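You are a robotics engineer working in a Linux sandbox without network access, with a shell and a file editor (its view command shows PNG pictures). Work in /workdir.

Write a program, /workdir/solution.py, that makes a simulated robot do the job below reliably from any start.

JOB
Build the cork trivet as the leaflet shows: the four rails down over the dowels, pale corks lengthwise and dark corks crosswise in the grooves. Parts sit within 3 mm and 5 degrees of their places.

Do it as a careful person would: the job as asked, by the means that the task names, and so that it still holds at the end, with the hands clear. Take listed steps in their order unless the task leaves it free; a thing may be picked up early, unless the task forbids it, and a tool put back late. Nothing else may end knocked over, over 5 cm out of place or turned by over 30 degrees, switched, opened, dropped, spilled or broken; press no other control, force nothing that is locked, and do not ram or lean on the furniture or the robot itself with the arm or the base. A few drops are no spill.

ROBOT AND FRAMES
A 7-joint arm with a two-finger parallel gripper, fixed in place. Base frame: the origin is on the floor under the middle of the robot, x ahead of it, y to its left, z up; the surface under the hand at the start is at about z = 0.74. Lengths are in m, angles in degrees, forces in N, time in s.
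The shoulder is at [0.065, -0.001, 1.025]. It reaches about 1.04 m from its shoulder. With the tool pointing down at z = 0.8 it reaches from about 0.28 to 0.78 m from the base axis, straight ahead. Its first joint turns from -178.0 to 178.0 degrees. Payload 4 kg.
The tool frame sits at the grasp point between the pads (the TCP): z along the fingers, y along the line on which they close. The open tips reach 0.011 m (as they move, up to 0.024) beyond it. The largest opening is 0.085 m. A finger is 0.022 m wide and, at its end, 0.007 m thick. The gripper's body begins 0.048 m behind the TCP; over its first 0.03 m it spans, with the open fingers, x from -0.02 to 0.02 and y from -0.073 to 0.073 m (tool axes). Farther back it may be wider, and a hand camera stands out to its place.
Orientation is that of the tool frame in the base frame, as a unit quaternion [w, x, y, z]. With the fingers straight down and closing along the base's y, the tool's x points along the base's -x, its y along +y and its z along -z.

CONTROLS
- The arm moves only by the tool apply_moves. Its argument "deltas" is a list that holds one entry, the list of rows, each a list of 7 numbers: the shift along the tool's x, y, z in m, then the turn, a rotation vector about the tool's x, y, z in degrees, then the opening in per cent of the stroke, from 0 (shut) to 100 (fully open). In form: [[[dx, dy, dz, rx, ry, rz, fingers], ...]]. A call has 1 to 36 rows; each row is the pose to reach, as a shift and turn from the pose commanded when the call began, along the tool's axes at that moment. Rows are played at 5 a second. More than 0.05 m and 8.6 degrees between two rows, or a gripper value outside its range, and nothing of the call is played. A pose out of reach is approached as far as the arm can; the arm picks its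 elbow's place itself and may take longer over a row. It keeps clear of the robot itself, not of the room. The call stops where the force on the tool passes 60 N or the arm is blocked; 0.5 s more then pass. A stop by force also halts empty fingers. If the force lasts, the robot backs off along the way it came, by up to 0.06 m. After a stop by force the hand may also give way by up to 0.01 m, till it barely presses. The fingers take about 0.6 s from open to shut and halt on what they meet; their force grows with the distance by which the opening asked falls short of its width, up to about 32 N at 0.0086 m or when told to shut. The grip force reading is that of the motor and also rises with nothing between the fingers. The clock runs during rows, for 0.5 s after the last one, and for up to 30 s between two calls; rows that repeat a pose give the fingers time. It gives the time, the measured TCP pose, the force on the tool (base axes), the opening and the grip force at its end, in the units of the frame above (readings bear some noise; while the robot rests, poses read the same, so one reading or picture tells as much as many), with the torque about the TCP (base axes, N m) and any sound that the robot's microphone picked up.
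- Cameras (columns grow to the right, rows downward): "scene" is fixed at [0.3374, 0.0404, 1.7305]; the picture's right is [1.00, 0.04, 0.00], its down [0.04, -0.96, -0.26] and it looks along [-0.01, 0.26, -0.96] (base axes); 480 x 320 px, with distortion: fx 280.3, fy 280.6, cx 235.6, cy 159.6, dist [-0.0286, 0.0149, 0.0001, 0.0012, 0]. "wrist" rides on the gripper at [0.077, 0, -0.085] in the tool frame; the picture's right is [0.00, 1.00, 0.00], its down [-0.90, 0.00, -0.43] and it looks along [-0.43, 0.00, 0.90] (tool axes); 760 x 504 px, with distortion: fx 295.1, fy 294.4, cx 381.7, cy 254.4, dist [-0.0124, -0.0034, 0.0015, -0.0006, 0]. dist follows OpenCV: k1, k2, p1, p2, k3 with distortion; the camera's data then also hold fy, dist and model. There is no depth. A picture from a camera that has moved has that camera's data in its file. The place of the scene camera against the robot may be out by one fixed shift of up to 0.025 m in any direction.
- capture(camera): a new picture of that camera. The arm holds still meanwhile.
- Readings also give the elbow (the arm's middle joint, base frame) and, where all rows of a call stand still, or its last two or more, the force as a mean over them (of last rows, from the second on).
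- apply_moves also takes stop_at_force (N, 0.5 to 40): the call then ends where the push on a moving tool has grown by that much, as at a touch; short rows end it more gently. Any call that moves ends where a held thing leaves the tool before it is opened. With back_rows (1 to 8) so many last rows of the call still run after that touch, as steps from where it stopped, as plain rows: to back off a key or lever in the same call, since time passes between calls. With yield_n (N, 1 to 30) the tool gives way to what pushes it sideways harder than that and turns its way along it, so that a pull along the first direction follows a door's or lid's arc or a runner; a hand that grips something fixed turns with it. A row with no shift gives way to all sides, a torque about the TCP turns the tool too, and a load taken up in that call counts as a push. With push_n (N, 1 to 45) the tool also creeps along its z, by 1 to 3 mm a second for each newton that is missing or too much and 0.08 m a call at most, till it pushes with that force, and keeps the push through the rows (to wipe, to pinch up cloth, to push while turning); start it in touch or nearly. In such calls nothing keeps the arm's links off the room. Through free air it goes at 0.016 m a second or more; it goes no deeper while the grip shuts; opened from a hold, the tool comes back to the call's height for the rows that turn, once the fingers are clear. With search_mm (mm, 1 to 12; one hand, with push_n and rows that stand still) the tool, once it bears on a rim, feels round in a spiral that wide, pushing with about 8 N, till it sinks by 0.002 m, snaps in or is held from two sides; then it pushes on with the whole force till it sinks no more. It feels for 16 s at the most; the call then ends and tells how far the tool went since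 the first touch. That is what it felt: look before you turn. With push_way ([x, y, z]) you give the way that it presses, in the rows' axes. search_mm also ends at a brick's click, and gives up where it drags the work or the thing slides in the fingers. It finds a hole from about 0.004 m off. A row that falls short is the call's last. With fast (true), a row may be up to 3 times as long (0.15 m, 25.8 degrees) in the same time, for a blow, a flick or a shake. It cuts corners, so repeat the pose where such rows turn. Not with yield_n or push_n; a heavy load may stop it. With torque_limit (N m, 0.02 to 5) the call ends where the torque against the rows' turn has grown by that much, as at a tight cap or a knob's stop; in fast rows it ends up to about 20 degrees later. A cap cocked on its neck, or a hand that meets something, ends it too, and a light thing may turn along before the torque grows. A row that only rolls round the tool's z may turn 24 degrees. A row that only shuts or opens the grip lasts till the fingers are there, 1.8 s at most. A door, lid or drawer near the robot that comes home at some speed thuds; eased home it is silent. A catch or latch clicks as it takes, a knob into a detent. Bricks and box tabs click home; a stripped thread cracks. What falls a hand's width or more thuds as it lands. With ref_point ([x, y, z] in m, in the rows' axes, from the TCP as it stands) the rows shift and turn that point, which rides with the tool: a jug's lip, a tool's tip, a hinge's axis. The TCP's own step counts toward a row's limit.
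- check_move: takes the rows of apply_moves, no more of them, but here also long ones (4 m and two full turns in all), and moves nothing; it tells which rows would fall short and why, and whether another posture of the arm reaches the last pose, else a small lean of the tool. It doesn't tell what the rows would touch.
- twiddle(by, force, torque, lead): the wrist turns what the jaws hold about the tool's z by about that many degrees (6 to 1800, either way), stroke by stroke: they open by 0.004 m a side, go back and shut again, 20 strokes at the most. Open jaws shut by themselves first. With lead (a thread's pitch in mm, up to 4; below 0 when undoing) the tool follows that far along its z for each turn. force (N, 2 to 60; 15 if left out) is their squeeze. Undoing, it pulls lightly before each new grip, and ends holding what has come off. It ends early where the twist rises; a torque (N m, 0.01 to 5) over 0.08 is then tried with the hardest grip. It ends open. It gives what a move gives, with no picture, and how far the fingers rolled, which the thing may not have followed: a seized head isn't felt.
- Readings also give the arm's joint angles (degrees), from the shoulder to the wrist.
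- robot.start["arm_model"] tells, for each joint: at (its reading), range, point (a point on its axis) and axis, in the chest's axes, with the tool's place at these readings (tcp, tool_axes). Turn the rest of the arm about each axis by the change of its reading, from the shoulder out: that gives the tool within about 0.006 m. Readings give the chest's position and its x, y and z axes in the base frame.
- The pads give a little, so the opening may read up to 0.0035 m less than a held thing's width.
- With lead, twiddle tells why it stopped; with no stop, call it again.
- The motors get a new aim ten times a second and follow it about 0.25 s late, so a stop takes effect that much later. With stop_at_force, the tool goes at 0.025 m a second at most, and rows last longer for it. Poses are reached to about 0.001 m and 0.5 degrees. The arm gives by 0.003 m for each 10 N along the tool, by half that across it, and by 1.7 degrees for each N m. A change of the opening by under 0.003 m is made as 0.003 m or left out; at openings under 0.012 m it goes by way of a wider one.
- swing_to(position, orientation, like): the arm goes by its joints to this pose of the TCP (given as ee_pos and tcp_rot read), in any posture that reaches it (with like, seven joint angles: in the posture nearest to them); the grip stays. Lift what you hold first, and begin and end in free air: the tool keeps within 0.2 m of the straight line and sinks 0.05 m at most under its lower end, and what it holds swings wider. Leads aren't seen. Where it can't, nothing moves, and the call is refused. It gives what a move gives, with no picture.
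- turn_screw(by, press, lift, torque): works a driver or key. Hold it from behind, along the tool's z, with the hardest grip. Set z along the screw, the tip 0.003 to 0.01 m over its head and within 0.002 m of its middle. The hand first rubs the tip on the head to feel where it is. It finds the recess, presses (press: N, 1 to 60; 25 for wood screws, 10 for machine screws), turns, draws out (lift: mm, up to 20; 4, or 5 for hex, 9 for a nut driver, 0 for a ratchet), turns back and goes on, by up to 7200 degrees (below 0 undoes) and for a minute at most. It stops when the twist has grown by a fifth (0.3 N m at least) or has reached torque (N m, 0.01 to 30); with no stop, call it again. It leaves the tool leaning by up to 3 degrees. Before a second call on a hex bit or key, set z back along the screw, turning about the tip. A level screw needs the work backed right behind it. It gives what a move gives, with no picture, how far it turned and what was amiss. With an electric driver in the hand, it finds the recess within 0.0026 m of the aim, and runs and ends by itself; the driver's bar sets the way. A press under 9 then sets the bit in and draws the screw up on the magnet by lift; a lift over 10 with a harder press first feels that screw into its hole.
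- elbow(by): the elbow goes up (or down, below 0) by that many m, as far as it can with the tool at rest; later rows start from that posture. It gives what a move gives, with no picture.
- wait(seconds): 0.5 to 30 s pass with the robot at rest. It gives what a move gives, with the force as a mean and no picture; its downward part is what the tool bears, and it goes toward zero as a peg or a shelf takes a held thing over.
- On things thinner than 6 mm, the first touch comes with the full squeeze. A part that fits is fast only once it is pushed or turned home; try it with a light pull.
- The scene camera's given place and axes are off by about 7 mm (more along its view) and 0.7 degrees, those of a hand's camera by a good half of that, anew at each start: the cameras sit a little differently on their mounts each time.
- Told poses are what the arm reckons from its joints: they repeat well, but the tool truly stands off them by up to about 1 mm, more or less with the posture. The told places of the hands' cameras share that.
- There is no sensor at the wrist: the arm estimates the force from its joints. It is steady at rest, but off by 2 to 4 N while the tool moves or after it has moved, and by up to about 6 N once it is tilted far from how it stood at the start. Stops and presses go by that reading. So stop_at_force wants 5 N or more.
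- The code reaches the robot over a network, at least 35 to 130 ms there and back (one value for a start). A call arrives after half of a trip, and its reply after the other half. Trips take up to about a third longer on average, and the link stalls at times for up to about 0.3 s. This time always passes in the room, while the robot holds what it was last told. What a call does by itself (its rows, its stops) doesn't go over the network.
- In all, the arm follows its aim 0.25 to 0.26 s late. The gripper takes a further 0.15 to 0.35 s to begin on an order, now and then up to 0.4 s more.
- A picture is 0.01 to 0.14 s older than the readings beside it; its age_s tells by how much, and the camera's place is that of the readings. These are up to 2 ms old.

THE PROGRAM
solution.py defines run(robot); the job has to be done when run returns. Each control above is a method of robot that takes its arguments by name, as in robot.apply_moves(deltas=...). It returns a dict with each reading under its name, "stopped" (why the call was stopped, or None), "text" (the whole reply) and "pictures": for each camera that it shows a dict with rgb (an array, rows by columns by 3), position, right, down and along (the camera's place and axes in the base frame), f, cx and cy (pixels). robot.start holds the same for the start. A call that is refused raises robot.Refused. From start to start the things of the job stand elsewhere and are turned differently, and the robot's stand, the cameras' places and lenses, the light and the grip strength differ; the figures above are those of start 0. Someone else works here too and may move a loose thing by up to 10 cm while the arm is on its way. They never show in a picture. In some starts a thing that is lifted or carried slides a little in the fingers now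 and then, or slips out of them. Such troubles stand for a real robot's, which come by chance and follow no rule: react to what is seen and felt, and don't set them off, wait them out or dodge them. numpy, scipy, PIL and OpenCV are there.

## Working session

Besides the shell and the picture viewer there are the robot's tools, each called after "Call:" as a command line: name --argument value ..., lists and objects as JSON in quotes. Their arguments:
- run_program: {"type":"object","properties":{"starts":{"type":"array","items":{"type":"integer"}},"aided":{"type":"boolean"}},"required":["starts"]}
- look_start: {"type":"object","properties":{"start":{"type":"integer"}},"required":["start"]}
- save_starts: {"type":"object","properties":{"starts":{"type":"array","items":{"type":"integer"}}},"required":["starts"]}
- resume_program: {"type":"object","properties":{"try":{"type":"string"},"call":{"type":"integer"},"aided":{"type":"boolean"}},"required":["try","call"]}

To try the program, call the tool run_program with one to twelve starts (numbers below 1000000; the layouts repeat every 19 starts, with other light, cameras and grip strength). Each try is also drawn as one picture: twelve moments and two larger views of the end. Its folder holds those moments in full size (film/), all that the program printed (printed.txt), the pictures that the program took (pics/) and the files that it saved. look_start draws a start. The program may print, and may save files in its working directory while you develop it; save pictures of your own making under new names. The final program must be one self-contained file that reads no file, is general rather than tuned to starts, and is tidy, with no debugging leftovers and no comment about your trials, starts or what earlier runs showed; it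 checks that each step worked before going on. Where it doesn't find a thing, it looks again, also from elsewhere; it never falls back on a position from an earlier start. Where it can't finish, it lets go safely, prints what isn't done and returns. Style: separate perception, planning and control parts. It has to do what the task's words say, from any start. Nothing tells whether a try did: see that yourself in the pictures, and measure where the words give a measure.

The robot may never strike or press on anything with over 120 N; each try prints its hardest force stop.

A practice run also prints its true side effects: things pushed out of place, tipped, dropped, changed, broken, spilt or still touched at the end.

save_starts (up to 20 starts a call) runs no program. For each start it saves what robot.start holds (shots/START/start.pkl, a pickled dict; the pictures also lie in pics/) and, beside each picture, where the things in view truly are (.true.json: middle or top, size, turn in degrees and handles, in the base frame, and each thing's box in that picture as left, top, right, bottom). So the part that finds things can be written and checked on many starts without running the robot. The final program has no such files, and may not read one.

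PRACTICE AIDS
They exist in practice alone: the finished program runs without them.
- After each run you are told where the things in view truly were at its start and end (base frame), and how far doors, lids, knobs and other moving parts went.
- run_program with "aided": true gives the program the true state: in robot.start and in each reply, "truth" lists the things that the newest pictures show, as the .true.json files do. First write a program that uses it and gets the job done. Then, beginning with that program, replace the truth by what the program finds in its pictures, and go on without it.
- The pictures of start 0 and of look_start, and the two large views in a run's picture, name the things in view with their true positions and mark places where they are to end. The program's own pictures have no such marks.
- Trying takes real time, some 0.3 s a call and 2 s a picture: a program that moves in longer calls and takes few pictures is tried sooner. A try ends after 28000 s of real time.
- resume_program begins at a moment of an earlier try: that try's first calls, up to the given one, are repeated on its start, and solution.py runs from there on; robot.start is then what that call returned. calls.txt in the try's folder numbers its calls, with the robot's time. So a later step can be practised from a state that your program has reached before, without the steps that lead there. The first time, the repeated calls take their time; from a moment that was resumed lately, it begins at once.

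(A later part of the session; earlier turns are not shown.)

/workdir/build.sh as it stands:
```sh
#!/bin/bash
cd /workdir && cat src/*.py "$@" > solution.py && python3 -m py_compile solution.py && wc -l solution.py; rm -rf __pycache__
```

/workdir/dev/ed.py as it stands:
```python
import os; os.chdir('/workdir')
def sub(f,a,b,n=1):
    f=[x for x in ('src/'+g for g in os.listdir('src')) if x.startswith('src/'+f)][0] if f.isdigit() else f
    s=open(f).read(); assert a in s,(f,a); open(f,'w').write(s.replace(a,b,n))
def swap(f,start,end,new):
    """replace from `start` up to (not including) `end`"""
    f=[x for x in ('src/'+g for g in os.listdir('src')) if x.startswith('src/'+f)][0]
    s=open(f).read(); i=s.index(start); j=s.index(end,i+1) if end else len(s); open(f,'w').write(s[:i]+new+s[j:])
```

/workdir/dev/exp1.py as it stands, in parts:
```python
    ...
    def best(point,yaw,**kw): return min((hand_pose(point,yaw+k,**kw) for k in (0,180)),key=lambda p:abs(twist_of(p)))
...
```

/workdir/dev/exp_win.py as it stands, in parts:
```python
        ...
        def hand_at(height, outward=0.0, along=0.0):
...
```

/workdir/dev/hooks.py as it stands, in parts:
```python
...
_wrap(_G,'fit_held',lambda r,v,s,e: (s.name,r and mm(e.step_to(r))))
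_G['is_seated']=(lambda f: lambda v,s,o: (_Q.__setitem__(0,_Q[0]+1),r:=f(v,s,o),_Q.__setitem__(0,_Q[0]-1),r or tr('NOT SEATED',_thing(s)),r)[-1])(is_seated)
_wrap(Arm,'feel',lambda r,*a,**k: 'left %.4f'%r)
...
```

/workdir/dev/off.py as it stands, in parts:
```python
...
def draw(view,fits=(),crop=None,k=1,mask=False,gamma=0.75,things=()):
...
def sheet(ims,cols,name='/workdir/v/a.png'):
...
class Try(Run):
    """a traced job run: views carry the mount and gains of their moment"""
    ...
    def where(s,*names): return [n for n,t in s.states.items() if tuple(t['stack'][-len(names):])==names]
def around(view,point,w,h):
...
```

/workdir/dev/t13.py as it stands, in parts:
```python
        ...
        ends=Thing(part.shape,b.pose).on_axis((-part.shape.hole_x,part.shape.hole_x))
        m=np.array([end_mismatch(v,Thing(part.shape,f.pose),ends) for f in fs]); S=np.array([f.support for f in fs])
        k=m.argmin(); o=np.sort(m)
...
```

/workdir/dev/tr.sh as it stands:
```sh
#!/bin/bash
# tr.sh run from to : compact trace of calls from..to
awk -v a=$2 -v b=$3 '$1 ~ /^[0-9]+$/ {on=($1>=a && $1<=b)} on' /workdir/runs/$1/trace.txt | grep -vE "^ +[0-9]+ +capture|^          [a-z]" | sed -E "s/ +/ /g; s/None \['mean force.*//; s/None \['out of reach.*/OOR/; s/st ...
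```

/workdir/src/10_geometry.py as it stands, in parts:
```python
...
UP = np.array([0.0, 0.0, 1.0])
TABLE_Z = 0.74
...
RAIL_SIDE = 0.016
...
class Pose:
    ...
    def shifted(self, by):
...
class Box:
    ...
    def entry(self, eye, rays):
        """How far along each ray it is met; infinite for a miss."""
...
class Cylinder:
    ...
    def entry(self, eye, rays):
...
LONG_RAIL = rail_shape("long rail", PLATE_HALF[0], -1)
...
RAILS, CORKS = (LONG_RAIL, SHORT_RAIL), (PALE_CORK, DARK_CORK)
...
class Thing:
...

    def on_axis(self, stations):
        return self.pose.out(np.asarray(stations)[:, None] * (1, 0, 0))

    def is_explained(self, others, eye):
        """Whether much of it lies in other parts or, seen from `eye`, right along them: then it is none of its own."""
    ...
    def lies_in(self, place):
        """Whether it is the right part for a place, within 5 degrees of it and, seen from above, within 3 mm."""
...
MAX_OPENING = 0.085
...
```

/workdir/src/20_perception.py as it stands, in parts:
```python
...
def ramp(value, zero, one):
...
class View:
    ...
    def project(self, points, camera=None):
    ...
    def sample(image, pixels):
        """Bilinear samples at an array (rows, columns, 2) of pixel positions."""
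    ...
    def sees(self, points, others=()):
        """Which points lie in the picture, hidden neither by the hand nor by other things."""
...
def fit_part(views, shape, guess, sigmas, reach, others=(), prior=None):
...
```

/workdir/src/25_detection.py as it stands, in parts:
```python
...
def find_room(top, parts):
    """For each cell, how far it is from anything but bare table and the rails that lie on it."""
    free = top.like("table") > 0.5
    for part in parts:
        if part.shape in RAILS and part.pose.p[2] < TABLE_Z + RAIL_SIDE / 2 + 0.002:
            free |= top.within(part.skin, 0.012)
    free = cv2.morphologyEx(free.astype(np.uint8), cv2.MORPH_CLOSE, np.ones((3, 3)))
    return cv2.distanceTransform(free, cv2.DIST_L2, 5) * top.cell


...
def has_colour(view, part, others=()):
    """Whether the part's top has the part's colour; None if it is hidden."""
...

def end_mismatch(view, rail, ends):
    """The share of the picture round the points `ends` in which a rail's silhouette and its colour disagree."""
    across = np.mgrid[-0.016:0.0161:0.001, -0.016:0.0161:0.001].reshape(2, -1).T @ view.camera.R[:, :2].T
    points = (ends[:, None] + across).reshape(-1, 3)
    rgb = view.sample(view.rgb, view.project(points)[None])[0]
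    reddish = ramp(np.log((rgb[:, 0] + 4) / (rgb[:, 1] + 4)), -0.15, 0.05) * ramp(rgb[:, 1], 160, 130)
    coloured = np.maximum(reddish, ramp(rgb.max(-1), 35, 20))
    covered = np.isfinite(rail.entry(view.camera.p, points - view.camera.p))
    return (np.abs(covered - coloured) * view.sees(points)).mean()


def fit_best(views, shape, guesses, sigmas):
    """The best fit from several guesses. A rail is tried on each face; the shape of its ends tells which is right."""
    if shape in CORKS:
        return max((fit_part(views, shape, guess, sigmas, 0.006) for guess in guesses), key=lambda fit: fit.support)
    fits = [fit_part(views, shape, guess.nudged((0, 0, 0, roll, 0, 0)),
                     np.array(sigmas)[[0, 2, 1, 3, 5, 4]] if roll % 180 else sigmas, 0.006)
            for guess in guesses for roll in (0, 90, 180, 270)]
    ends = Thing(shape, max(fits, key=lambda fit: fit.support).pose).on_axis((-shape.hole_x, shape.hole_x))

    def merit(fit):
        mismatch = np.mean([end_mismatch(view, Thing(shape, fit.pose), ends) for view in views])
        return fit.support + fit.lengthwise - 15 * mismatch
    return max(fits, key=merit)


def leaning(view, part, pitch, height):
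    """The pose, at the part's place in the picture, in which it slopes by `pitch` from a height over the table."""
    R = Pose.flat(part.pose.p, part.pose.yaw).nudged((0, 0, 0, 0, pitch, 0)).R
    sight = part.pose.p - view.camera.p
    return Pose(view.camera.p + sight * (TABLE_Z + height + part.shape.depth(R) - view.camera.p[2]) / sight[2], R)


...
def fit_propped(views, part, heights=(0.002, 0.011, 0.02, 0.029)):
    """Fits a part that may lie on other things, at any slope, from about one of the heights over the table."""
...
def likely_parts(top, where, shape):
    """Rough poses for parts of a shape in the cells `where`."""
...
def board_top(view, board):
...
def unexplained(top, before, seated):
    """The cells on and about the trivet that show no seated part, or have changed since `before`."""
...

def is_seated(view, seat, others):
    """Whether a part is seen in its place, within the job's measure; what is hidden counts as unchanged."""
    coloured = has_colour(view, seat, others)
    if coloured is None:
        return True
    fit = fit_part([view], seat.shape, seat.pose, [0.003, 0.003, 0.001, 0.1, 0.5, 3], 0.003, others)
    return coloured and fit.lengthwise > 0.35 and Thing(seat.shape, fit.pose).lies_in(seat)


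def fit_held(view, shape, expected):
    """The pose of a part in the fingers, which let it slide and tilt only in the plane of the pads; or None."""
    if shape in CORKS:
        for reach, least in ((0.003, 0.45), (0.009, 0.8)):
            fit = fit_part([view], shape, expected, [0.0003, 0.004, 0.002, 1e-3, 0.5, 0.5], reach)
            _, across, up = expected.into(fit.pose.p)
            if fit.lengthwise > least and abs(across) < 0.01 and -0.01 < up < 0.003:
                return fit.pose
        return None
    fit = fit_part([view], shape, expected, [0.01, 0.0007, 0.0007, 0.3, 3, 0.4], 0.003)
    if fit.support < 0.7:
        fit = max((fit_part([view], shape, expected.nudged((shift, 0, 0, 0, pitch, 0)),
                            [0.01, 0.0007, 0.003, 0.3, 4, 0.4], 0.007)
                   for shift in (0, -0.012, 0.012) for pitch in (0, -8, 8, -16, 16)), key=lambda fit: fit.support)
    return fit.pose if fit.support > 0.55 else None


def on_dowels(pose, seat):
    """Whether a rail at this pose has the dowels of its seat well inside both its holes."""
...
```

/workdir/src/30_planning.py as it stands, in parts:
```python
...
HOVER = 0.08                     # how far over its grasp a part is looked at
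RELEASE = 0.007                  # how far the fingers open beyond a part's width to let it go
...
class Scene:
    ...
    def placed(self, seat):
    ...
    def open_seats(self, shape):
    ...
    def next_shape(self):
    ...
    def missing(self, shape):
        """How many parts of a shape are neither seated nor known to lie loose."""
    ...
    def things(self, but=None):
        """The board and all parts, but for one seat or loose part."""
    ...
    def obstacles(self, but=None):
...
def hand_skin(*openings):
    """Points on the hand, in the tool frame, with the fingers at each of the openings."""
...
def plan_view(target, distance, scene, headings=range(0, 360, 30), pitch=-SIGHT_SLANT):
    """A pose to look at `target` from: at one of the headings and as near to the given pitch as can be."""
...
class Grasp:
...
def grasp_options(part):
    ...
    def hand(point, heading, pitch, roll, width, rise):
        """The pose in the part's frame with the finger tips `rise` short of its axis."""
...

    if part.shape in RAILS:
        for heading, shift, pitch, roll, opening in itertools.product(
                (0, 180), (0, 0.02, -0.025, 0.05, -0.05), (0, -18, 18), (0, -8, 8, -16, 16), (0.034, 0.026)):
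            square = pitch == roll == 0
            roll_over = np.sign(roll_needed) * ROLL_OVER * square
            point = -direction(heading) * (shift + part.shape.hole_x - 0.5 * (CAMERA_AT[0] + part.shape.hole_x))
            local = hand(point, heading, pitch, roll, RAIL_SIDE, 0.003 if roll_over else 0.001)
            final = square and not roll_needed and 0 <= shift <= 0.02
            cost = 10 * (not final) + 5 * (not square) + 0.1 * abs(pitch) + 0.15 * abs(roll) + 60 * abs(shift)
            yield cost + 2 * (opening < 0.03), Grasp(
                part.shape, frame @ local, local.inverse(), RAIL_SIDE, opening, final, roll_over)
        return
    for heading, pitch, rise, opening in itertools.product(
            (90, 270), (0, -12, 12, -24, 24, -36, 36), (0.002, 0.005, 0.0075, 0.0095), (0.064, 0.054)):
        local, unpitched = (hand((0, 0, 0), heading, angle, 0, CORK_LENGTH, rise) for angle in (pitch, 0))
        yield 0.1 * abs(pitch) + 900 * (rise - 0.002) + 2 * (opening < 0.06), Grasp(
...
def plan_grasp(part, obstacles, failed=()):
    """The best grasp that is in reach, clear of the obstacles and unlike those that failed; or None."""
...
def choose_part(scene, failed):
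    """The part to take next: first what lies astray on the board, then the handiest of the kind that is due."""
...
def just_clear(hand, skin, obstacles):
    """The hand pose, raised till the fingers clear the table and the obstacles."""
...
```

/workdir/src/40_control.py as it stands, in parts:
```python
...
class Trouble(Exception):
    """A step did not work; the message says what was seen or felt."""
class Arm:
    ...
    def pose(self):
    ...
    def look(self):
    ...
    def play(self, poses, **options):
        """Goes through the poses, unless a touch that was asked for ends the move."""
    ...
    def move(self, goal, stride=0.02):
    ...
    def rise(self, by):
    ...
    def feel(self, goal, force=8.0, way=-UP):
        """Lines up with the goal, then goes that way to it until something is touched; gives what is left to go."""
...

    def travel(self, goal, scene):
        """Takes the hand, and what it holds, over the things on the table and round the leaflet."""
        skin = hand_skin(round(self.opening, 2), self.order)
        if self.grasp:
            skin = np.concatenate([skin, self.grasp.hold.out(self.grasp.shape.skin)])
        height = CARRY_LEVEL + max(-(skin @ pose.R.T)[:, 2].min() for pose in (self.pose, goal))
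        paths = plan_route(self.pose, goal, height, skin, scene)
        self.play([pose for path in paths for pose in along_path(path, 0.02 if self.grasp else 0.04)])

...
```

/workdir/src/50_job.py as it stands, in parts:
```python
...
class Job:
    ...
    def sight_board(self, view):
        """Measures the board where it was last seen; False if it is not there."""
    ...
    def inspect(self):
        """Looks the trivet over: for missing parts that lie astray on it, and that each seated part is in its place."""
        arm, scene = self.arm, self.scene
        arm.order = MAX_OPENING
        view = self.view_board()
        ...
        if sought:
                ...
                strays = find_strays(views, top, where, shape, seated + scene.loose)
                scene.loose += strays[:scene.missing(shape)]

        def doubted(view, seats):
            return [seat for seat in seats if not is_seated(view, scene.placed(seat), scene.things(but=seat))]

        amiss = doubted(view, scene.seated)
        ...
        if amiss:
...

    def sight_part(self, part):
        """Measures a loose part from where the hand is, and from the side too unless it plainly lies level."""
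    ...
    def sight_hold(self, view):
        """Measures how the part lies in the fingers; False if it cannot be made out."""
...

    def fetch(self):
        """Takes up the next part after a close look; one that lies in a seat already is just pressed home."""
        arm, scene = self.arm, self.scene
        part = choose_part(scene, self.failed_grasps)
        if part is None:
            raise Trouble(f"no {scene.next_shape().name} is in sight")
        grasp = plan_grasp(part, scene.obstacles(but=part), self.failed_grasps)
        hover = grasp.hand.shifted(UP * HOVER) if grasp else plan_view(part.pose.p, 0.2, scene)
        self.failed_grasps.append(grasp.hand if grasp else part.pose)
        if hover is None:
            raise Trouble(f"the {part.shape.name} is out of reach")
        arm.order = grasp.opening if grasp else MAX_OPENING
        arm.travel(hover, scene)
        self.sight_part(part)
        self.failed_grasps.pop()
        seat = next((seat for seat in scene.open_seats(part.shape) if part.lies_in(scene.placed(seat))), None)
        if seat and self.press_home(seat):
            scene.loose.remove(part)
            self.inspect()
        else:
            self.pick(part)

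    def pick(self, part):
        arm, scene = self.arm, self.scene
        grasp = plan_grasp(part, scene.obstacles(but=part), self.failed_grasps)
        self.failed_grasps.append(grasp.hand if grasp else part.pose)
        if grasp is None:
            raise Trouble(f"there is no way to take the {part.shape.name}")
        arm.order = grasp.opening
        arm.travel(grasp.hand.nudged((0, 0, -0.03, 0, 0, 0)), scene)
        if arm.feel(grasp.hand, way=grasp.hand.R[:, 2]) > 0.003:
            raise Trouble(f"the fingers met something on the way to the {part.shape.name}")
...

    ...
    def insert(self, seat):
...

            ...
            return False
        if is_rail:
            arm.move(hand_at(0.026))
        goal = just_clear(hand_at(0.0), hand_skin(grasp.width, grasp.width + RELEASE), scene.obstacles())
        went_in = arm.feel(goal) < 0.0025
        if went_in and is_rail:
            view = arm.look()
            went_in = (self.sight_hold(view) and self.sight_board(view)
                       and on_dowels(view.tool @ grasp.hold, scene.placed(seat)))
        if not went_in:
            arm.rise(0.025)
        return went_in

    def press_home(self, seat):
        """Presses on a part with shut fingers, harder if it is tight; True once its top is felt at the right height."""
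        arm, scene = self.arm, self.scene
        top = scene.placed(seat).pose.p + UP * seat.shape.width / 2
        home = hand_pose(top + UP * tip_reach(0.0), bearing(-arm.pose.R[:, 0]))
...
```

View /workdir/v/a.png

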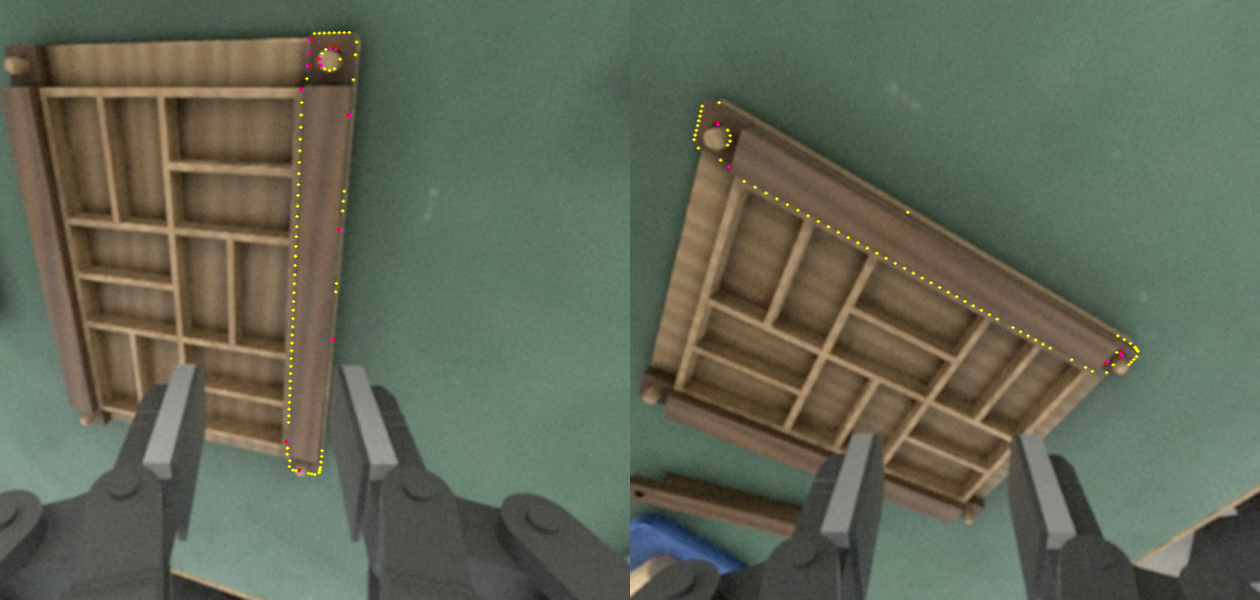

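```bash
cd /workdir && python3 - <<'EOF'
exec(open('dev/ed.py').read())
swap('25','def is_seated(','def fit_held','''def is_seated(view, seat, others):
    """Whether a part is seen in its place, within the job's measure; None if the place is hidden."""
    coloured = has_colour(view, seat, others)
    if not coloured:
        return coloured
    fit = fit_part([view], seat.shape, seat.pose, [0.003, 0.003, 0.001, 0.1, 0.5, 3], 0.003, others)
    return bool(fit.lengthwise > 0.35 and Thing(seat.shape, fit.pose).lies_in(seat))


''')
sub('50','''                scene.loose += strays[:scene.missing(shape)]

        def doubted(view, seats):
            return [seat for seat in seats if not is_seated(view, scene.placed(seat), scene.things(but=seat))]
''','''                strays += [place for place in map(scene.placed, scene.open_seats(shape))
                           if is_seated(view, place, scene.things())
                           and not place.is_explained(strays + scene.loose, view.camera.p)]
                scene.loose += strays[:scene.missing(shape)]

        def doubted(view, seats):
            return [seat for seat in seats if is_seated(view, scene.placed(seat), scene.things(but=seat)) is False]
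''')
swap('50','    def fetch(self):','    def pick(self','''    def fetch(self):
        """Takes up the next part, after a close look."""
        arm, scene = self.arm, self.scene
        part = choose_part(scene, self.failed_grasps)
        if part is None:
            raise Trouble(f"no {scene.next_shape().name} is in sight")
        if self.settle(part):
            return
        grasp = plan_grasp(part, scene.obstacles(but=part), self.failed_grasps)
        hover = grasp.hand.shifted(UP * HOVER) if grasp else plan_view(part.pose.p, 0.2, scene)
        self.failed_grasps.append(grasp.hand if grasp else part.pose)
        if hover is None:
            raise Trouble(f"the {part.shape.name} is out of reach")
        arm.order = grasp.opening if grasp else MAX_OPENING
        arm.travel(hover, scene)
        self.sight_part(part)
        self.failed_grasps.pop()
        if not self.settle(part):
            self.pick(part)

    def settle(self, part):
        """Presses home a loose part that has fallen into one of its seats; False if it has not."""
        scene = self.scene
        seat = next((seat for seat in scene.open_seats(part.shape) if part.lies_in(scene.placed(seat))), None)
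        if seat is None or not self.press_home(seat):
            return False
        scene.loose.remove(part)
        self.inspect()
        return True

''')
swap('50','''        if is_rail:
            arm.move(hand_at(0.026))''','    def press_home','''        if is_rail:
            arm.move(hand_at(0.026))
        goal = just_clear(hand_at(0.0), hand_skin(grasp.width, grasp.width + RELEASE), scene.obstacles())
        left = arm.feel(goal)
        if is_rail and 0.0015 < left < 0.008:
            left = arm.wiggle(goal, scene.placed(seat).pose.R[:, 0])
        went_in = left < 0.003
        if went_in and is_rail:
            view = arm.look()
            went_in = (self.sight_hold(view) and self.sight_board(view)
                       and on_dowels(view.tool @ grasp.hold, scene.placed(seat)))
        if not went_in:
            arm.rise(0.025)
        return went_in

''')
sub('40','''    def travel(self, goal, scene):''','''    def wiggle(self, goal, along):
        """Eases down to the goal with small strokes, so that a held part finds its way in; gives what is left to go."""
        height, across = self.pose.p[2] - goal.p[2], np.cross(UP, along)
        self.play([goal.shifted(UP * height * (1 - t) + 0.002 * math.sin(6 * math.pi * t) * along
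                                + 0.0008 * math.sin(2 * math.pi * t) * across) for t in np.linspace(0, 1, 25)[1:]] + [goal])
        return self.pose.p[2] - goal.p[2]

    def travel(self, goal, scene):''')
EOF
sed -i "s/r or tr('NOT SEATED',_thing(s))/r is False and 'doubted' in [f.name for f in _tb.extract_stack()] and tr('NOT SEATED',_thing(s))/" dev/hooks.py
echo "_wrap(Arm,'wiggle',lambda r,*a,**k: 'left %.4f'%r)" >> dev/hooks.py
sed -i 's/^SALT.*/SALT,P_RAIL,P_CORK,P_BOARD=1,.6,.35,.7/' dev/exp_drop.py
./build.sh dev/hooks.py dev/exp_drop.py
```

```text
1826 solution.py
```

Call:
run_program --starts '[23,24,35]' --aided true

```text
start 23: the program ran to its end; ended at 1138 s after 598 calls; force stops 0; side effects: none; picture: runs/023_start23/film.png
truly, at the start (base frame, m): trivet board middle [0.372, 0.356, 0.752], turned 38.0 degrees; pale trivet cork middle [0.084, 0.561, 0.756], turned 36.0 degrees; pale trivet cork middle [0.128, 0.597, 0.756], turned 39.0 degrees; pale trivet cork middle [0.173, 0.633, 0.756], turned 42.0 degrees; pale trivet cork middle [0.137, 0.495, 0.756], turned 36.0 degrees; pale trivet cork middle [0.181, 0.531, 0.756], turned 39.0 degrees; pale trivet cork middle [0.226, 0.566, 0.756], turned 42.0 degrees; dark trivet cork middle [0.503, 0.047, 0.756], turned 130.0 degrees; dark trivet cork middle [0.542, 0.005, 0.756], turned 133.0 degrees; dark trivet cork middle [0.581, -0.037, 0.756], turned 136.0 degrees; dark trivet cork middle [0.566, 0.105, 0.756], turned 130.0 degrees; dark trivet cork middle [0.604, 0.063, 0.756], turned 133.0 degrees; dark trivet cork middle [0.643, 0.021, 0.756], turned 136.0 degrees; long frame rail middle [0.251, 0.281, 0.748], turned -49.0 degrees; long frame rail middle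 [0.607, 0.275, 0.748], turned 101.0 degrees; short frame rail middle [0.306, 0.497, 0.748], turned 39.0 degrees
truly, at the end (base frame, m): trivet board middle [0.377, 0.359, 0.752], turned 37.0 degrees; pale trivet cork middle [0.369, 0.371, 0.76], turned 127.0 degrees; pale trivet cork middle [0.353, 0.393, 0.76], turned 127.0 degrees; pale trivet cork middle [0.342, 0.315, 0.76], turned 127.0 degrees; pale trivet cork middle [0.43, 0.382, 0.76], turned 127.0 degrees; pale trivet cork middle [0.448, 0.36, 0.76], turned 127.0 degrees; pale trivet cork middle [0.358, 0.292, 0.76], turned 127.0 degrees; dark trivet cork middle [0.393, 0.407, 0.76], turned 37.0 degrees; dark trivet cork middle [0.328, 0.357, 0.76], turned -143.0 degrees; dark trivet cork middle [0.404, 0.346, 0.76], turned 37.0 degrees; dark trivet cork middle [0.416, 0.424, 0.76], turned -143.0 degrees; dark trivet cork middle [0.305, 0.34, 0.76], turned 37.0 degrees; dark trivet cork middle [0.383, 0.33, 0.76], turned 37.0 degrees; long frame rail middle [0.417, 0.307, 0.756], turned -143.0 degrees; long frame rail middle [0.338, 0.412, 0.756], turned -143.0 degrees; short frame rail middle [0.302, 0.303, 0.756], turned 127.0 degrees
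Trouble: PROVOKED at 0 call 49: long rail over board [ 46. -57.].
Trouble: PROVOKED at 1 call 111: long rail over board [ 91. -78.].
Trouble: PROVOKED at 2 call 169: short rail over board [16. 48.].
Trouble: the fingers did not close on the short rail as planned.
Trouble: the fingers did not close on the short rail as planned.
Trouble: the fingers did not close on the short rail as planned.
Trouble: PROVOKED at 8 call 388: pale cork over board [106.  -6.].
Trouble: PROVOKED at 12 call 487: dark cork over board [ 98. -67.].
Trouble: PROVOKED at 13 call 529: dark cork at pick.
The trivet is built.

start 24: the program ran to its end; ended at 1323 s after 666 calls; force stops 0; side effects: none; picture: runs/023_start24/film.png
truly, at the start (base frame, m): trivet board middle [0.427, 0.325, 0.752], turned 43.0 degrees; pale trivet cork middle [0.068, 0.53, 0.756], turned 54.0 degrees; pale trivet cork middle [0.099, 0.578, 0.756], turned 57.0 degrees; pale trivet cork middle [0.13, 0.626, 0.756], turned 60.0 degrees; pale trivet cork middle [0.14, 0.484, 0.756], turned 54.0 degrees; pale trivet cork middle [0.171, 0.532, 0.756], turned 57.0 degrees; pale trivet cork middle [0.202, 0.579, 0.756], turned 60.0 degrees; dark trivet cork middle [0.562, 0.161, 0.756], turned 128.0 degrees; dark trivet cork middle [0.599, 0.118, 0.756], turned 131.0 degrees; dark trivet cork middle [0.637, 0.075, 0.756], turned 134.0 degrees; dark trivet cork middle [0.626, 0.217, 0.756], turned 128.0 degrees; dark trivet cork middle [0.664, 0.173, 0.756], turned 131.0 degrees; dark trivet cork middle [0.701, 0.13, 0.756], turned 134.0 degrees; long frame rail middle [0.302, 0.434, 0.748], turned -167.0 degrees; long frame rail middle [0.393, 0.116, 0.748], turned 129.0 degrees;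 short frame rail middle [0.25, 0.691, 0.748], turned 134.0 degrees
truly, at the end (base frame, m): trivet board middle [0.426, 0.326, 0.752], turned 43.0 degrees; pale trivet cork middle [0.476, 0.353, 0.76], turned -47.0 degrees; pale trivet cork middle [0.399, 0.357, 0.76], turned 133.0 degrees; pale trivet cork middle [0.417, 0.336, 0.76], turned 133.0 degrees; pale trivet cork middle [0.395, 0.279, 0.76], turned -47.0 degrees; pale trivet cork middle [0.495, 0.333, 0.76], turned -47.0 degrees; pale trivet cork middle [0.415, 0.259, 0.76], turned -47.0 degrees; dark trivet cork middle [0.377, 0.318, 0.76], turned -137.0 degrees; dark trivet cork middle [0.458, 0.393, 0.76], turned -137.0 degrees; dark trivet cork middle [0.455, 0.315, 0.76], turned 43.0 degrees; dark trivet cork middle [0.357, 0.299, 0.76], turned -137.0 degrees; dark trivet cork middle [0.435, 0.297, 0.76], turned -137.0 degrees; dark trivet cork middle [0.438, 0.374, 0.76], turned -137.0 degrees; long frame rail middle [0.471, 0.278, 0.756], turned -137.0 degrees; long frame rail middle [0.381, 0.374, 0.756], turned -137.0 degrees; short frame rail middle [0.494, 0.389, 0.756], turned -47.0 degrees
Trouble: PROVOKED at 0 call 46: long rail over board [79.  6.].
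Trouble: the long rail is not where it was seen.
Trouble: the long rail slipped out of the fingers.
Trouble: PROVOKED at 1 call 149: long rail over board [ 19. -15.].
Trouble: PROVOKED at 4 call 250: pale cork at pick.
Trouble: PROVOKED at 5 call 292: pale cork over board [102.  16.].
Trouble: PROVOKED at 8 call 387: pale cork over board [93. 61.].
Trouble: PROVOKED at 11 call 470: dark cork over board [105. -50.].
Trouble: PROVOKED at 12 call 513: dark cork at pick.
Trouble: PROVOKED at 13 call 559: dark cork over board [74. 75.].
Trouble: PROVOKED at 14 call 602: dark cork over board [108.  51.].
The trivet is built.

start 35: the program ran to its end; ended at 1050 s after 447 calls; force stops 0; side effects: none; picture: runs/023_start35/film.png
truly, at the start (base frame, m): trivet board middle [0.478, 0.383, 0.752], turned -110.0 degrees; pale trivet cork middle [0.193, 0.511, 0.756], turned 38.0 degrees; pale trivet cork middle [0.237, 0.549, 0.756], turned 41.0 degrees; pale trivet cork middle [0.28, 0.586, 0.756], turned 44.0 degrees; pale trivet cork middle [0.249, 0.447, 0.756], turned 38.0 degrees; pale trivet cork middle [0.292, 0.484, 0.756], turned 41.0 degrees; pale trivet cork middle [0.335, 0.521, 0.756], turned 44.0 degrees; dark trivet cork middle [0.626, 0.082, 0.756], turned 139.0 degrees; dark trivet cork middle [0.672, 0.047, 0.756], turned 142.0 degrees; dark trivet cork middle [0.717, 0.012, 0.756], turned 145.0 degrees; dark trivet cork middle [0.679, 0.149, 0.756], turned 139.0 degrees; dark trivet cork middle [0.724, 0.114, 0.756], turned 142.0 degrees; dark trivet cork middle [0.769, 0.079, 0.756], turned 145.0 degrees; long frame rail middle [0.31, 0.26, 0.748], turned -39.0 degrees; long frame rail middle [0.424, 0.217, 0.748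], turned -50.0 degrees; short frame rail middle [0.129, 0.629, 0.748], turned -129.0 degrees
truly, at the end (base frame, m): trivet board middle [0.478, 0.383, 0.752], turned -110.0 degrees; pale trivet cork middle [0.193, 0.511, 0.756], turned 38.0 degrees; pale trivet cork middle [0.237, 0.549, 0.756], turned 41.0 degrees; pale trivet cork middle [0.28, 0.586, 0.756], turned 44.0 degrees; pale trivet cork middle [0.249, 0.447, 0.756], turned 38.0 degrees; pale trivet cork middle [0.292, 0.484, 0.756], turned 41.0 degrees; pale trivet cork middle [0.335, 0.521, 0.756], turned 44.0 degrees; dark trivet cork middle [0.626, 0.082, 0.756], turned 139.0 degrees; dark trivet cork middle [0.672, 0.047, 0.756], turned 142.0 degrees; dark trivet cork middle [0.717, 0.012, 0.756], turned 145.0 degrees; dark trivet cork middle [0.679, 0.149, 0.756], turned 139.0 degrees; dark trivet cork middle [0.724, 0.114, 0.756], turned 142.0 degrees; dark trivet cork middle [0.769, 0.079, 0.756], turned 145.0 degrees; long frame rail middle [0.539, 0.36, 0.756], turned 70.0 degrees; long frame rail middle [0.43, 0.396, 0.767], turned -25.0 degrees; short frame rail middle [0.129, 0.629, 0.748], turned -129.0 degrees
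Trouble: PROVOKED at 0 call 47: long rail over board [ 15. -39.].
Trouble: the long rail is not where it was seen.
Trouble: the long rail is not where it was seen.
Trouble: no long rail is in sight.
Trouble: no long rail is in sight.
Trouble: no long rail is in sight.
Trouble: no long rail is in sight.
Trouble: no long rail is in sight.
Trouble: the long rail is not where it was seen.
Trouble: no long rail is in sight.
Trouble: no long rail is in sight.
Trouble: no long rail is in sight.
Trouble: no long rail is in sight.
Trouble: no long rail is in sight.
Trouble: the long rail is not where it was seen.
Trouble: no long rail is in sight.
Trouble: no long rail is in sight.
Trouble: no long rail is in sight.
Not done: 1 x long rail, 2 x short rail, 6 x pale cork, 6 x dark cork.
```

```bash
cd /workdir && dev/tr.sh 023_start35 47 200 | grep -E "!! (sight|assem)|choose_part|fit_level|fit_propped|find_strays|fit_board" | head -32; cat > dev/t20.py <<'EOF'
exec(open('/workdir/dev/off.py').read())
R=Try('023_start35'); ims=[]
ns=[n for n in R.where('inspect','side_view') if n>47]
sp=R.where('sight_part'); print(ns,sp)
for n in ns[:1]+ns[3:4]:
    vs=[R.view(n-2),R.view(n)] if n-2 in R.states else [R.view(n-3),R.view(n)]
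    sc=R.scene(n); top=board_top(vs[0],sc.board); where=unexplained(top,None,[sc.placed(s) for s in sc.seated])
    print([ (t['centre'],t['yaw'],t['tilt']) for t in R.log[n][2].get('truth',R.log[n-1][2].get('truth')) if 'long' in t['name']])
    fs=[]
    for r in likely_parts(top,where,LONG_RAIL):
        f=fit_propped(vs,r); fs.append(f); print(n,r.pose.p,round(r.pose.yaw),'->',f.pose.p,round(f.pose.yaw),f.pose.R[2],'%.2f %.2f'%(f.lengthwise,f.crosswise),has_colour(vs[0],Thing(LONG_RAIL,f.pose)))
    for v in vs: ims.append(draw(v,fs[:1],around(v,sc.board.p,420,330),1.5))
sheet(ims,2)
EOF
python3 dev/t20.py
```

```text
 65 fit_board 0.92/0.90 [0.37,2.67,0.01,-0.02,0.04,-1.37] 
 67 find_strays long rail | long rail [0.4297,0.3965,0.7658] -25 up[0.0,1.0,0.03] 
 68 choose_part long rail [0.4297,0.3965,0.7658] -25 up[0.0,1.0,0.03] 
 70 fit_level 0.49/0.41 long rail [0.431,0.3971,0.7483] -25 up[-0.0,-0.0,-1.0] 
 72 fit_level 0.18/0.09 long rail [0.4276,0.3965,0.7485] -25 up[-0.0,-0.0,-1.0] 
 72 fit_propped 0.78/0.08 long rail [0.4344,0.3947,0.7661] -25 up[0.0,-0.01,-1.0] 
 72 !! sight_part the long rail is not where it was seen
 88 fit_board 0.92/0.05 [-0.69,1.19,0.02,-0.0,0.01,-1.39] 
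 90 find_strays long rail | long rail [0.4296,0.3966,0.7662] -25 up[0.0,1.0,0.04] 
 91 choose_part long rail [0.4296,0.3966,0.7662] -25 up[0.0,1.0,0.04] 
 93 fit_level 0.63/0.09 long rail [0.4242,0.4002,0.7481] -25 up[-0.0,-0.0,-1.0] 
 95 fit_level 0.37/0.03 long rail [0.4241,0.4002,0.7478] -25 up[0.0,-0.0,-1.0] 
 95 fit_propped 0.80/0.15 long rail [0.4387,0.3927,0.7674] -25 up[0.0,-0.02,1.0] 
 95 !! sight_part the long rail is not where it was seen
 114 fit_board 0.91/0.06 [-0.58,1.29,0.09,-0.01,0.0,-1.39] 
 116 find_strays long rail 
 116 choose_part long rail [0.3107,0.2597,0.7478] 141 up[-0.0,0.0,1.0] 
 118 fit_level 0.99/0.64 long rail [0.31,0.2602,0.7485] 141 up[-0.0,-0.0,1.0] 
 120 fit_level 0.88/0.94 long rail [0.31,0.2601,0.7472] 141 up[-0.0,0.0,1.0] 
 120 fit_propped 0.89/0.95 long rail [0.3098,0.2599,0.7469] 141 up[-0.0,0.04,1.0] 
 127 fit_board 0.83/0.84 [0.18,0.05,-0.33,-0.15,-0.06,-0.02] 
 130 fit_board 0.84/0.89 [-0.01,-0.0,-0.17,-0.12,-0.04,0.03] 
 137 fit_board 0.69/0.87 [-0.11,-0.28,0.02,-0.06,0.01,-0.15] 
 137 choose_part None 
 155 fit_board 0.74/0.87 [0.12,2.23,-0.09,-0.05,0.03,-1.48] 
 157 find_strays long rail 
 158 choose_part None 
 174 fit_board 0.89/0.07 [-0.93,0.89,-1.05,-0.06,0.02,-1.5] 
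 176 find_strays long rail 
 176 choose_part None 
 195 fit_board 0.71/0.87 [-2.25,-2.64,-0.08,-0.06,0.02,-1.49] 
 197 find_strays long rail 
[67, 90, 116, 157, 176, 197, 216, 234, 261, 280, 299, 321, 340, 359, 386, 405, 424, 446] [38, 70, 93, 118, 237, 362]
[([0.31, 0.26, 0.748], -39.0, 0), ([0.43, 0.396, 0.767], -25.0, 90)]
67 [0.432 0.396 0.766] -24 -> [0.43  0.396 0.766] -25 [0.003 1.    0.028] 0.94 1.00 True
67 [0.331 0.265 0.766] -39 -> [0.317 0.258 0.749] -39 [-0.001  0.174  0.985] 0.55 0.12 True
[([0.539, 0.36, 0.756], 70.0, 0), ([0.43, 0.396, 0.767], -25.0, 90)]
157 [0.434 0.395 0.766] -24 -> [0.437 0.394 0.767] -25 [ 0.001  0.008 -1.   ] 0.78 0.16 True
```

View /workdir/v/a.png

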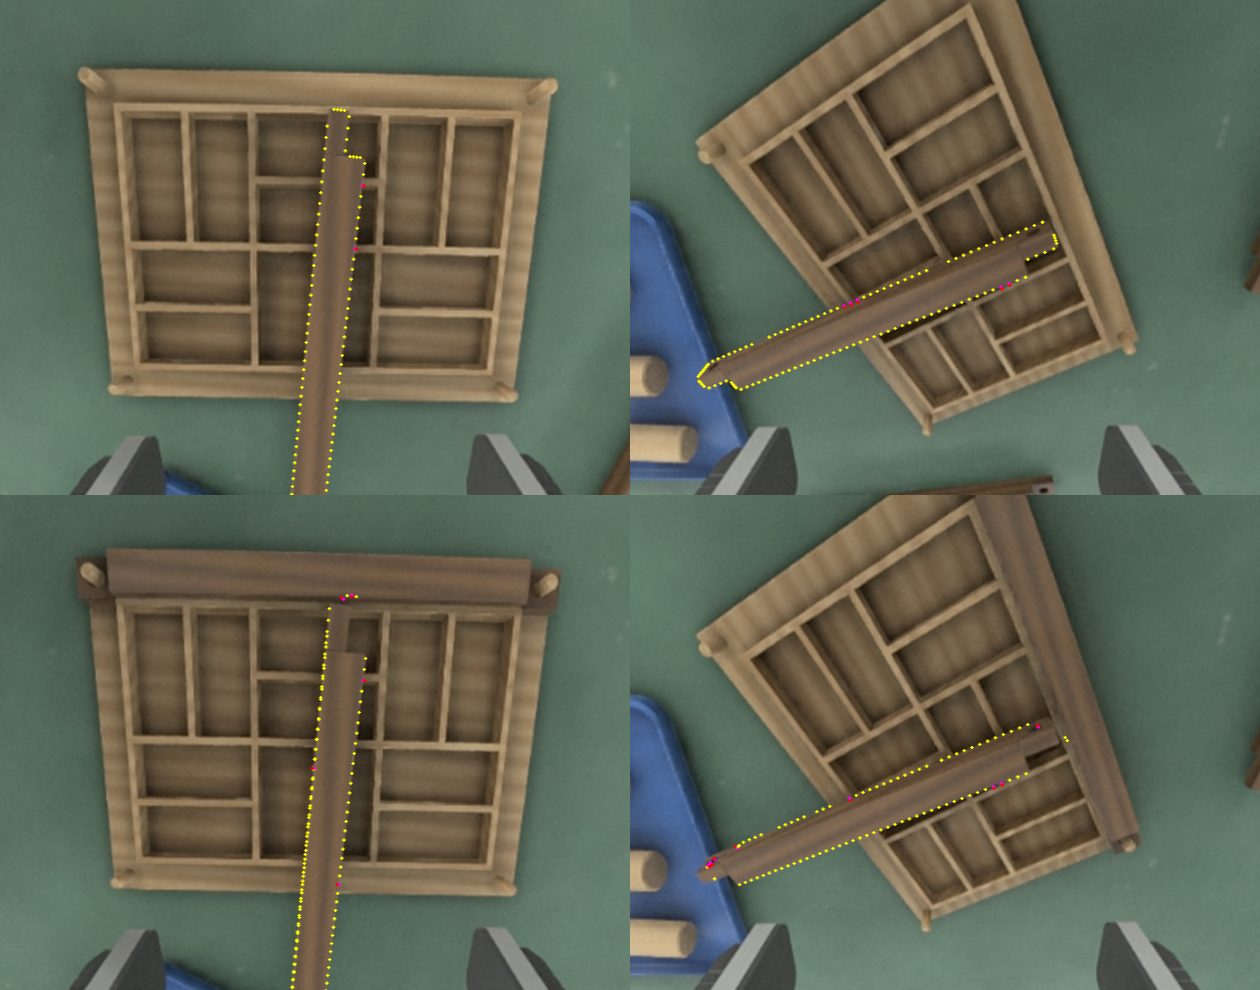

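```bash
cd /workdir && python3 - <<'EOF'
exec(open('dev/ed.py').read())
swap('25','def end_mismatch','def fit_best','''def end_mismatch(view, rail, end):
    """The share of the picture round a point in which a rail's silhouette and colour disagree, if it is on green."""
    points = end + np.mgrid[-0.016:0.0161:0.001, -0.016:0.0161:0.001].reshape(2, -1).T @ view.camera.R[:, :2].T
    rgb, seen = view.sample(view.rgb, view.project(points)[None])[0], view.sees(points)
    reddish = ramp(np.log((rgb[:, 0] + 4) / (rgb[:, 1] + 4)), -0.15, 0.05)
    if (seen * (1 - reddish)).sum() < 0.35 * seen.sum():
        return 0.0
    coloured = np.maximum(reddish * ramp(rgb[:, 1], 160, 130), ramp(rgb.max(-1), 35, 20))
    covered = np.isfinite(rail.entry(view.camera.p, points - view.camera.p))
    return (np.abs(covered - coloured) * seen).mean()


''')
swap('25','''    ends = Thing(shape, max(fits''','def leaning','''    best = max(fits, key=lambda fit: fit.support)
    ends = Thing(shape, best.pose).on_axis((-shape.hole_x, shape.hole_x))

    def merit(fit):
        mismatch = np.mean([end_mismatch(view, Thing(shape, fit.pose), end) for view in views for end in ends])
        return fit.support + fit.lengthwise - 15 * mismatch
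    return max((fit for fit in fits if fit.support > best.support - 0.3), key=merit)


''')
sub('30','''            final = square and not roll_needed and 0 <= shift <= 0.02''','''            final = square and not roll_needed and 0 <= shift <= 0.02 and part.is_on_table()''')
sub('10','''    def on_axis(self, stations):''','''    def is_on_table(self):
        return self.pose.p[2] < TABLE_Z + self.shape.width / 2 + 0.003

    def on_axis(self, stations):''')
sub('25','''part.shape in RAILS and part.pose.p[2] < TABLE_Z + RAIL_SIDE / 2 + 0.002:''','''part.shape in RAILS and part.is_on_table():''')
EOF
sed -i 's/m=np.array(\[end_mismatch(v,Thing(part.shape,f.pose),ends) for f in fs\])/m=np.array([np.mean([end_mismatch(v,Thing(part.shape,f.pose),e) for e in ends]) for f in fs])/' dev/t13.py
python3 dev/t20.py | grep -- '->'; python3 dev/t13.py 012_start1 013_start2 018_start2 019_start3 023_start23 023_start24| sort -k7 | head -14
```

```text
67 [0.432 0.396 0.766] -24 -> [0.43  0.396 0.766] -25 [0.003 1.    0.028] 0.94 1.00 True
67 [0.331 0.265 0.766] -39 -> [0.317 0.258 0.749] -39 [-0.001  0.174  0.985] 0.55 0.12 True
157 [0.434 0.395 0.766] -24 -> [0.43  0.397 0.766] -25 [0.002 0.999 0.036] 0.92 0.84 True
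013 64 long  mis 0 0.122 +0.021 sup 0 0.80 +0.09 z0.1 
013 214 short mis 0 0.043 +0.023 sup 0 0.93 +0.20 z-0.5 
018 89 long  mis 2 0.038 +0.025 sup 0 0.79 -0.16 z0.5 <<<
013 182 short mis 2 0.229 +0.028 sup 2 0.97 +0.29 z-0.9 
013 143 short mis 0 0.039 +0.031 sup 0 1.00 +0.17 z-0.9 
013 302 short mis 2 0.036 +0.034 sup 2 0.70 +0.04 z0.5 
013 154 short mis 0 0.029 +0.035 sup 0 0.91 +0.05 z-0.6 
023 298 short mis 0 0.037 +0.035 sup 0 0.92 +0.20 z-1.1 
012 201 short mis 0 0.036 +0.035 sup 0 0.94 +0.12 z-0.8 
019 153 short mis 0 0.035 +0.035 sup 0 0.98 +0.11 z-0.9 
023 225 short mis 0 0.033 +0.035 sup 0 0.99 +0.16 z-0.6 
018 244 short mis 2 0.026 +0.035 sup 2 0.98 +0.32 z-0.3 
013 236 short mis 2 0.031 +0.035 sup 2 0.98 +0.34 z-0.7 
018 192 short mis 2 0.026 +0.036 sup 2 1.00 +0.33 z-0.6 
```

```bash
cd /workdir && dev/tr.sh 023_start23 169 300 | grep -E "!! (sight|assem|pick)|choose_part|fit_level|fit_propped|find_strays|plan_grasp|fit_held| mv 1 |feel" | head -48; dev/tr.sh 023_start24 46 100 | grep -E "!! (sight|assem|pick)|choose_part|fit_level|fit_propped|find_strays"
```

```text
 169 mv 1 t=328 [0.3549,0.4032,0.8247] j [61,42,10,89,-6,53,47] g 0.0852 F [-1.3,1.1,1.0] 
 189 find_strays short rail | short rail [0.3538,0.4058,0.7697] 101 up[0.07,0.06,1.0] 
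 190 choose_part short rail [0.3538,0.4058,0.7697] 101 up[0.07,0.06,1.0] 
 190 plan_grasp ([0.3566,0.3988,0.7941],'lean',[3.0,4.0,-0.0],'tw 51',0.034,True,float64(0.0)) 
 192 fit_level 0.38/0.68 short rail [0.3549,0.3942,0.7479] 101 up[-0.0,0.0,1.0] 
 194 fit_level 0.33/0.34 short rail [0.357,0.3948,0.7479] 101 up[0.0,-0.0,1.0] 
 194 fit_propped 0.66/0.50 short rail [0.3544,0.4048,0.7769] 101 up[-0.03,-0.02,1.0] 
 194 plan_grasp ([0.3549,0.4,0.802],'lean',[-2.0,-1.0,0.0],'tw 46',0.034,True,float64(0.0)) 
 196 feel left 0.0006 
 197 mv 1 t=390 [0.3553,0.4008,0.8034] j [51,42,-6,94,9,45,39] g 0.0 F [-1.2,-0.5,3.8] 
 198 mv 1 t=392 [0.3553,0.4006,0.8021] j [51,42,-6,94,9,45,39] g 0.034 F [0.5,0.7,0.7] 
 198 !! pick the fingers did not close on the short rail as planned
 217 find_strays short rail | short rail [0.3734,0.4091,0.77] 97 up[0.07,0.05,1.0] 
 217 choose_part short rail [0.3734,0.4091,0.77] 97 up[0.07,0.05,1.0] 
 217 plan_grasp ([0.3755,0.402,0.7945],'lean',[4.0,3.0,-0.0],'tw 48',0.034,True,float64(0.0)) 
 219 fit_level 0.49/0.54 short rail [0.3759,0.3977,0.7478] 97 up[0.0,-0.0,1.0] 
 221 fit_level 0.22/0.30 short rail [0.3738,0.3987,0.7486] 97 up[-0.0,-0.0,1.0] 
 221 fit_propped 0.67/0.52 short rail [0.3741,0.408,0.7768] 97 up[-0.03,-0.02,1.0] 
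 221 plan_grasp ([0.3743,0.4031,0.8019],'lean',[-1.0,-1.0,0.0],'tw 44',0.034,True,float64(0.0)) 
 223 feel left -0.0000 
 224 mv 1 t=451 [0.3746,0.4034,0.802] j [44,45,-15,90,17,48,30] g 0.0 F [-2.0,0.9,1.2] 
 225 mv 1 t=452 [0.3746,0.4034,0.802] j [44,45,-15,90,17,48,30] g 0.034 F [-1.5,1.0,1.5] 
 225 !! pick the fingers did not close on the short rail as planned
 244 find_strays short rail | short rail [0.399,0.4124,0.7694] 85 up[0.04,0.04,1.0] 
 244 choose_part short rail [0.399,0.4124,0.7694] 85 up[0.04,0.04,1.0] 
 244 plan_grasp ([0.3995,0.4055,0.794],'lean',[3.0,2.0,-0.0],'tw 37',0.034,True,float64(0.0)) 
 246 fit_level 0.47/0.55 short rail [0.3968,0.4001,0.7477] 85 up[0.0,0.0,1.0] 
 248 fit_level 0.31/0.22 short rail [0.3995,0.4006,0.7483] 85 up[-0.0,-0.0,1.0] 
 248 fit_propped 0.70/0.38 short rail [0.3994,0.4114,0.7744] 85 up[-0.02,-0.03,1.0] 
 248 plan_grasp ([0.3981,0.4062,0.7995],'lean',[-1.0,-2.0,0.0],'tw 33',0.034,True,float64(0.0)) 
 250 feel left 0.0001 
 251 mv 1 t=511 [0.3988,0.4055,0.8011] j [47,45,-7,88,10,47,26] g 0.0 F [-1.0,-0.5,2.1] 
 252 mv 1 t=512 [0.399,0.4056,0.7999] j [47,45,-7,88,10,47,26] g 0.034 F [-0.4,2.0,1.8] 
 252 !! pick the fingers did not close on the short rail as planned
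 273 find_strays short rail | short rail [0.4099,0.4121,0.7679] 77 up[-0.0,0.3,0.95] 
 273 choose_part short rail [0.4099,0.4121,0.7679] 77 up[-0.0,0.3,0.95] 
 273 plan_grasp ([0.416,0.405,0.7917],'lean',[4.0,17.0,-0.0],'tw 36',0.034,True,float64(0.0)) 
 275 fit_level 0.70/0.20 short rail [0.4061,0.4022,0.7475] 77 up[0.0,0.0,1.0] 
 277 fit_level 0.25/0.25 short rail [0.4041,0.4033,0.7486] 77 up[-0.0,0.0,1.0] 
 277 fit_propped 0.93/0.93 short rail [0.4096,0.4116,0.7682] 77 up[0.02,0.3,0.95] 
 277 plan_grasp ([0.4155,0.4039,0.7919],'lean',[5.0,17.0,-0.0],'tw 36',0.034,True,float64(0.0)) 
 279 feel left 0.0007 
 280 mv 1 t=573 [0.4149,0.4042,0.7933] j [33,54,-14,75,-4,61,37] g 0.0161 F [-0.3,0.4,1.7] 
 281 fit_held ('short rail',[0.12,1.4,0.08,-0.01,-0.52,-0.07]) 
 284 fit_held ('short rail',[0.26,0.48,-0.87,0.05,-0.26,-0.49]) 
 286 feel left 0.0054 
 288 fit_held ('short rail',[0.24,-0.54,0.1,0.1,-0.65,0.31]) 
 289 mv 1 t=587 [0.3053,0.2968,0.783] j [39,36,-17,117,21,29,56] g 0.0228 F [-0.9,0.1,-0.6] 
 64 find_strays long rail | long rail [0.4444,0.3874,0.765] 60 up[0.06,0.03,-1.0] 
 65 choose_part long rail [0.4444,0.3874,0.765] 60 up[0.06,0.03,-1.0] 
 67 fit_level 0.47/0.36 long rail [0.4414,0.3845,0.7481] 60 up[-0.0,-0.0,-1.0] 
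 69 fit_level 0.30/0.22 long rail [0.4414,0.3846,0.7473] 60 up[0.0,-0.0,-1.0] 
 69 fit_propped 0.45/0.54 long rail [0.4501,0.3974,0.7793] 60 up[-0.14,-0.01,0.99] 
 69 !! sight_part the long rail is not where it was seen
 88 find_strays long rail | long rail [0.4449,0.3884,0.7682] 60 up[0.0,0.01,-1.0] 
 88 choose_part long rail [0.4449,0.3884,0.7682] 60 up[0.0,0.01,-1.0] 
 90 fit_level 0.47/0.41 long rail [0.4413,0.3815,0.7487] 60 up[-0.0,0.0,-1.0] 
 92 fit_level 0.20/0.26 long rail [0.4401,0.3822,0.7491] 60 up[-0.0,0.0,-1.0] 
 92 fit_propped 0.62/0.62 long rail [0.4493,0.3969,0.7725] 60 up[-0.15,-0.06,-0.99] 
```

```bash
cd /workdir && cat > dev/t20.py <<'EOF'
exec(open('/workdir/dev/off.py').read())
ims=[]
for d,n in(('023_start23',194),('023_start23',248),('023_start24',69),('023_start24',92)):
    R=Try(d); vs=[R.view(n-2),R.view(n)]; sc=R.scene(n); part=min(sc.loose,key=lambda p:np.linalg.norm((p.pose.p-vs[0].tool.p)[:2]))
    print(d,n,'truth',[(t['centre'],t['yaw'],t['tilt']) for t in R.log[n-1][2].get('truth') if part.shape.name[:4] in t['name']],'cams',vs[0].camera.p,vs[1].camera.p)
    f=fit_propped(vs,part); g=fit_part(vs,part.shape,part.pose,[.01]*3+[10,5,5],0.003)
    for x in(f,g): print('    ',x.pose.p,round(x.pose.yaw),x.pose.R[2],'%.2f %.2f'%(x.lengthwise,x.crosswise))
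    if n in(194,69):
      for x in(f,g):
        for v in vs: ims.append(draw(v,[x],around(v,part.pose.p,320,330),1.0))
sheet(ims,4)
EOF
python3 dev/t20.py
```

```text
023_start23 194 truth [([0.354, 0.407, 0.771], 101.0, 5)] cams [0.343 0.471 0.97 ] [0.408 0.459 0.962]
     [0.353 0.406 0.77 ] 101 [0.076 0.073 0.994] 0.94 0.89
     [0.354 0.406 0.77 ] 101 [0.077 0.073 0.994] 0.94 0.89
023_start23 248 truth [([0.4, 0.413, 0.77], 85.0, 4)] cams [0.405 0.481 0.969] [0.466 0.447 0.961]
     [0.399 0.412 0.77 ] 85 [0.061 0.071 0.996] 0.94 0.83
     [0.399 0.412 0.77 ] 85 [0.061 0.071 0.996] 0.93 0.82
023_start24 69 truth [([0.45, 0.396, 0.767], -120.0, 0), ([0.393, 0.116, 0.748], 129.0, 0)] cams [0.481 0.456 0.956] [0.516 0.386 0.948]
     [0.449 0.397 0.765] 60 [-0.001  0.033  0.999] 0.89 0.95
     [0.444 0.389 0.765] 60 [ 0.01  -0.03  -0.999] 0.78 0.07
023_start24 92 truth [([0.45, 0.396, 0.767], -120.0, 0), ([0.393, 0.116, 0.748], 129.0, 0)] cams [0.497 0.477 0.957] [0.516 0.388 0.951]
     [0.449 0.397 0.766] 60 [0.001 0.031 1.   ] 0.87 0.94
     [0.444 0.387 0.766] 60 [ 0.003 -0.041 -0.999] 0.77 0.17
```

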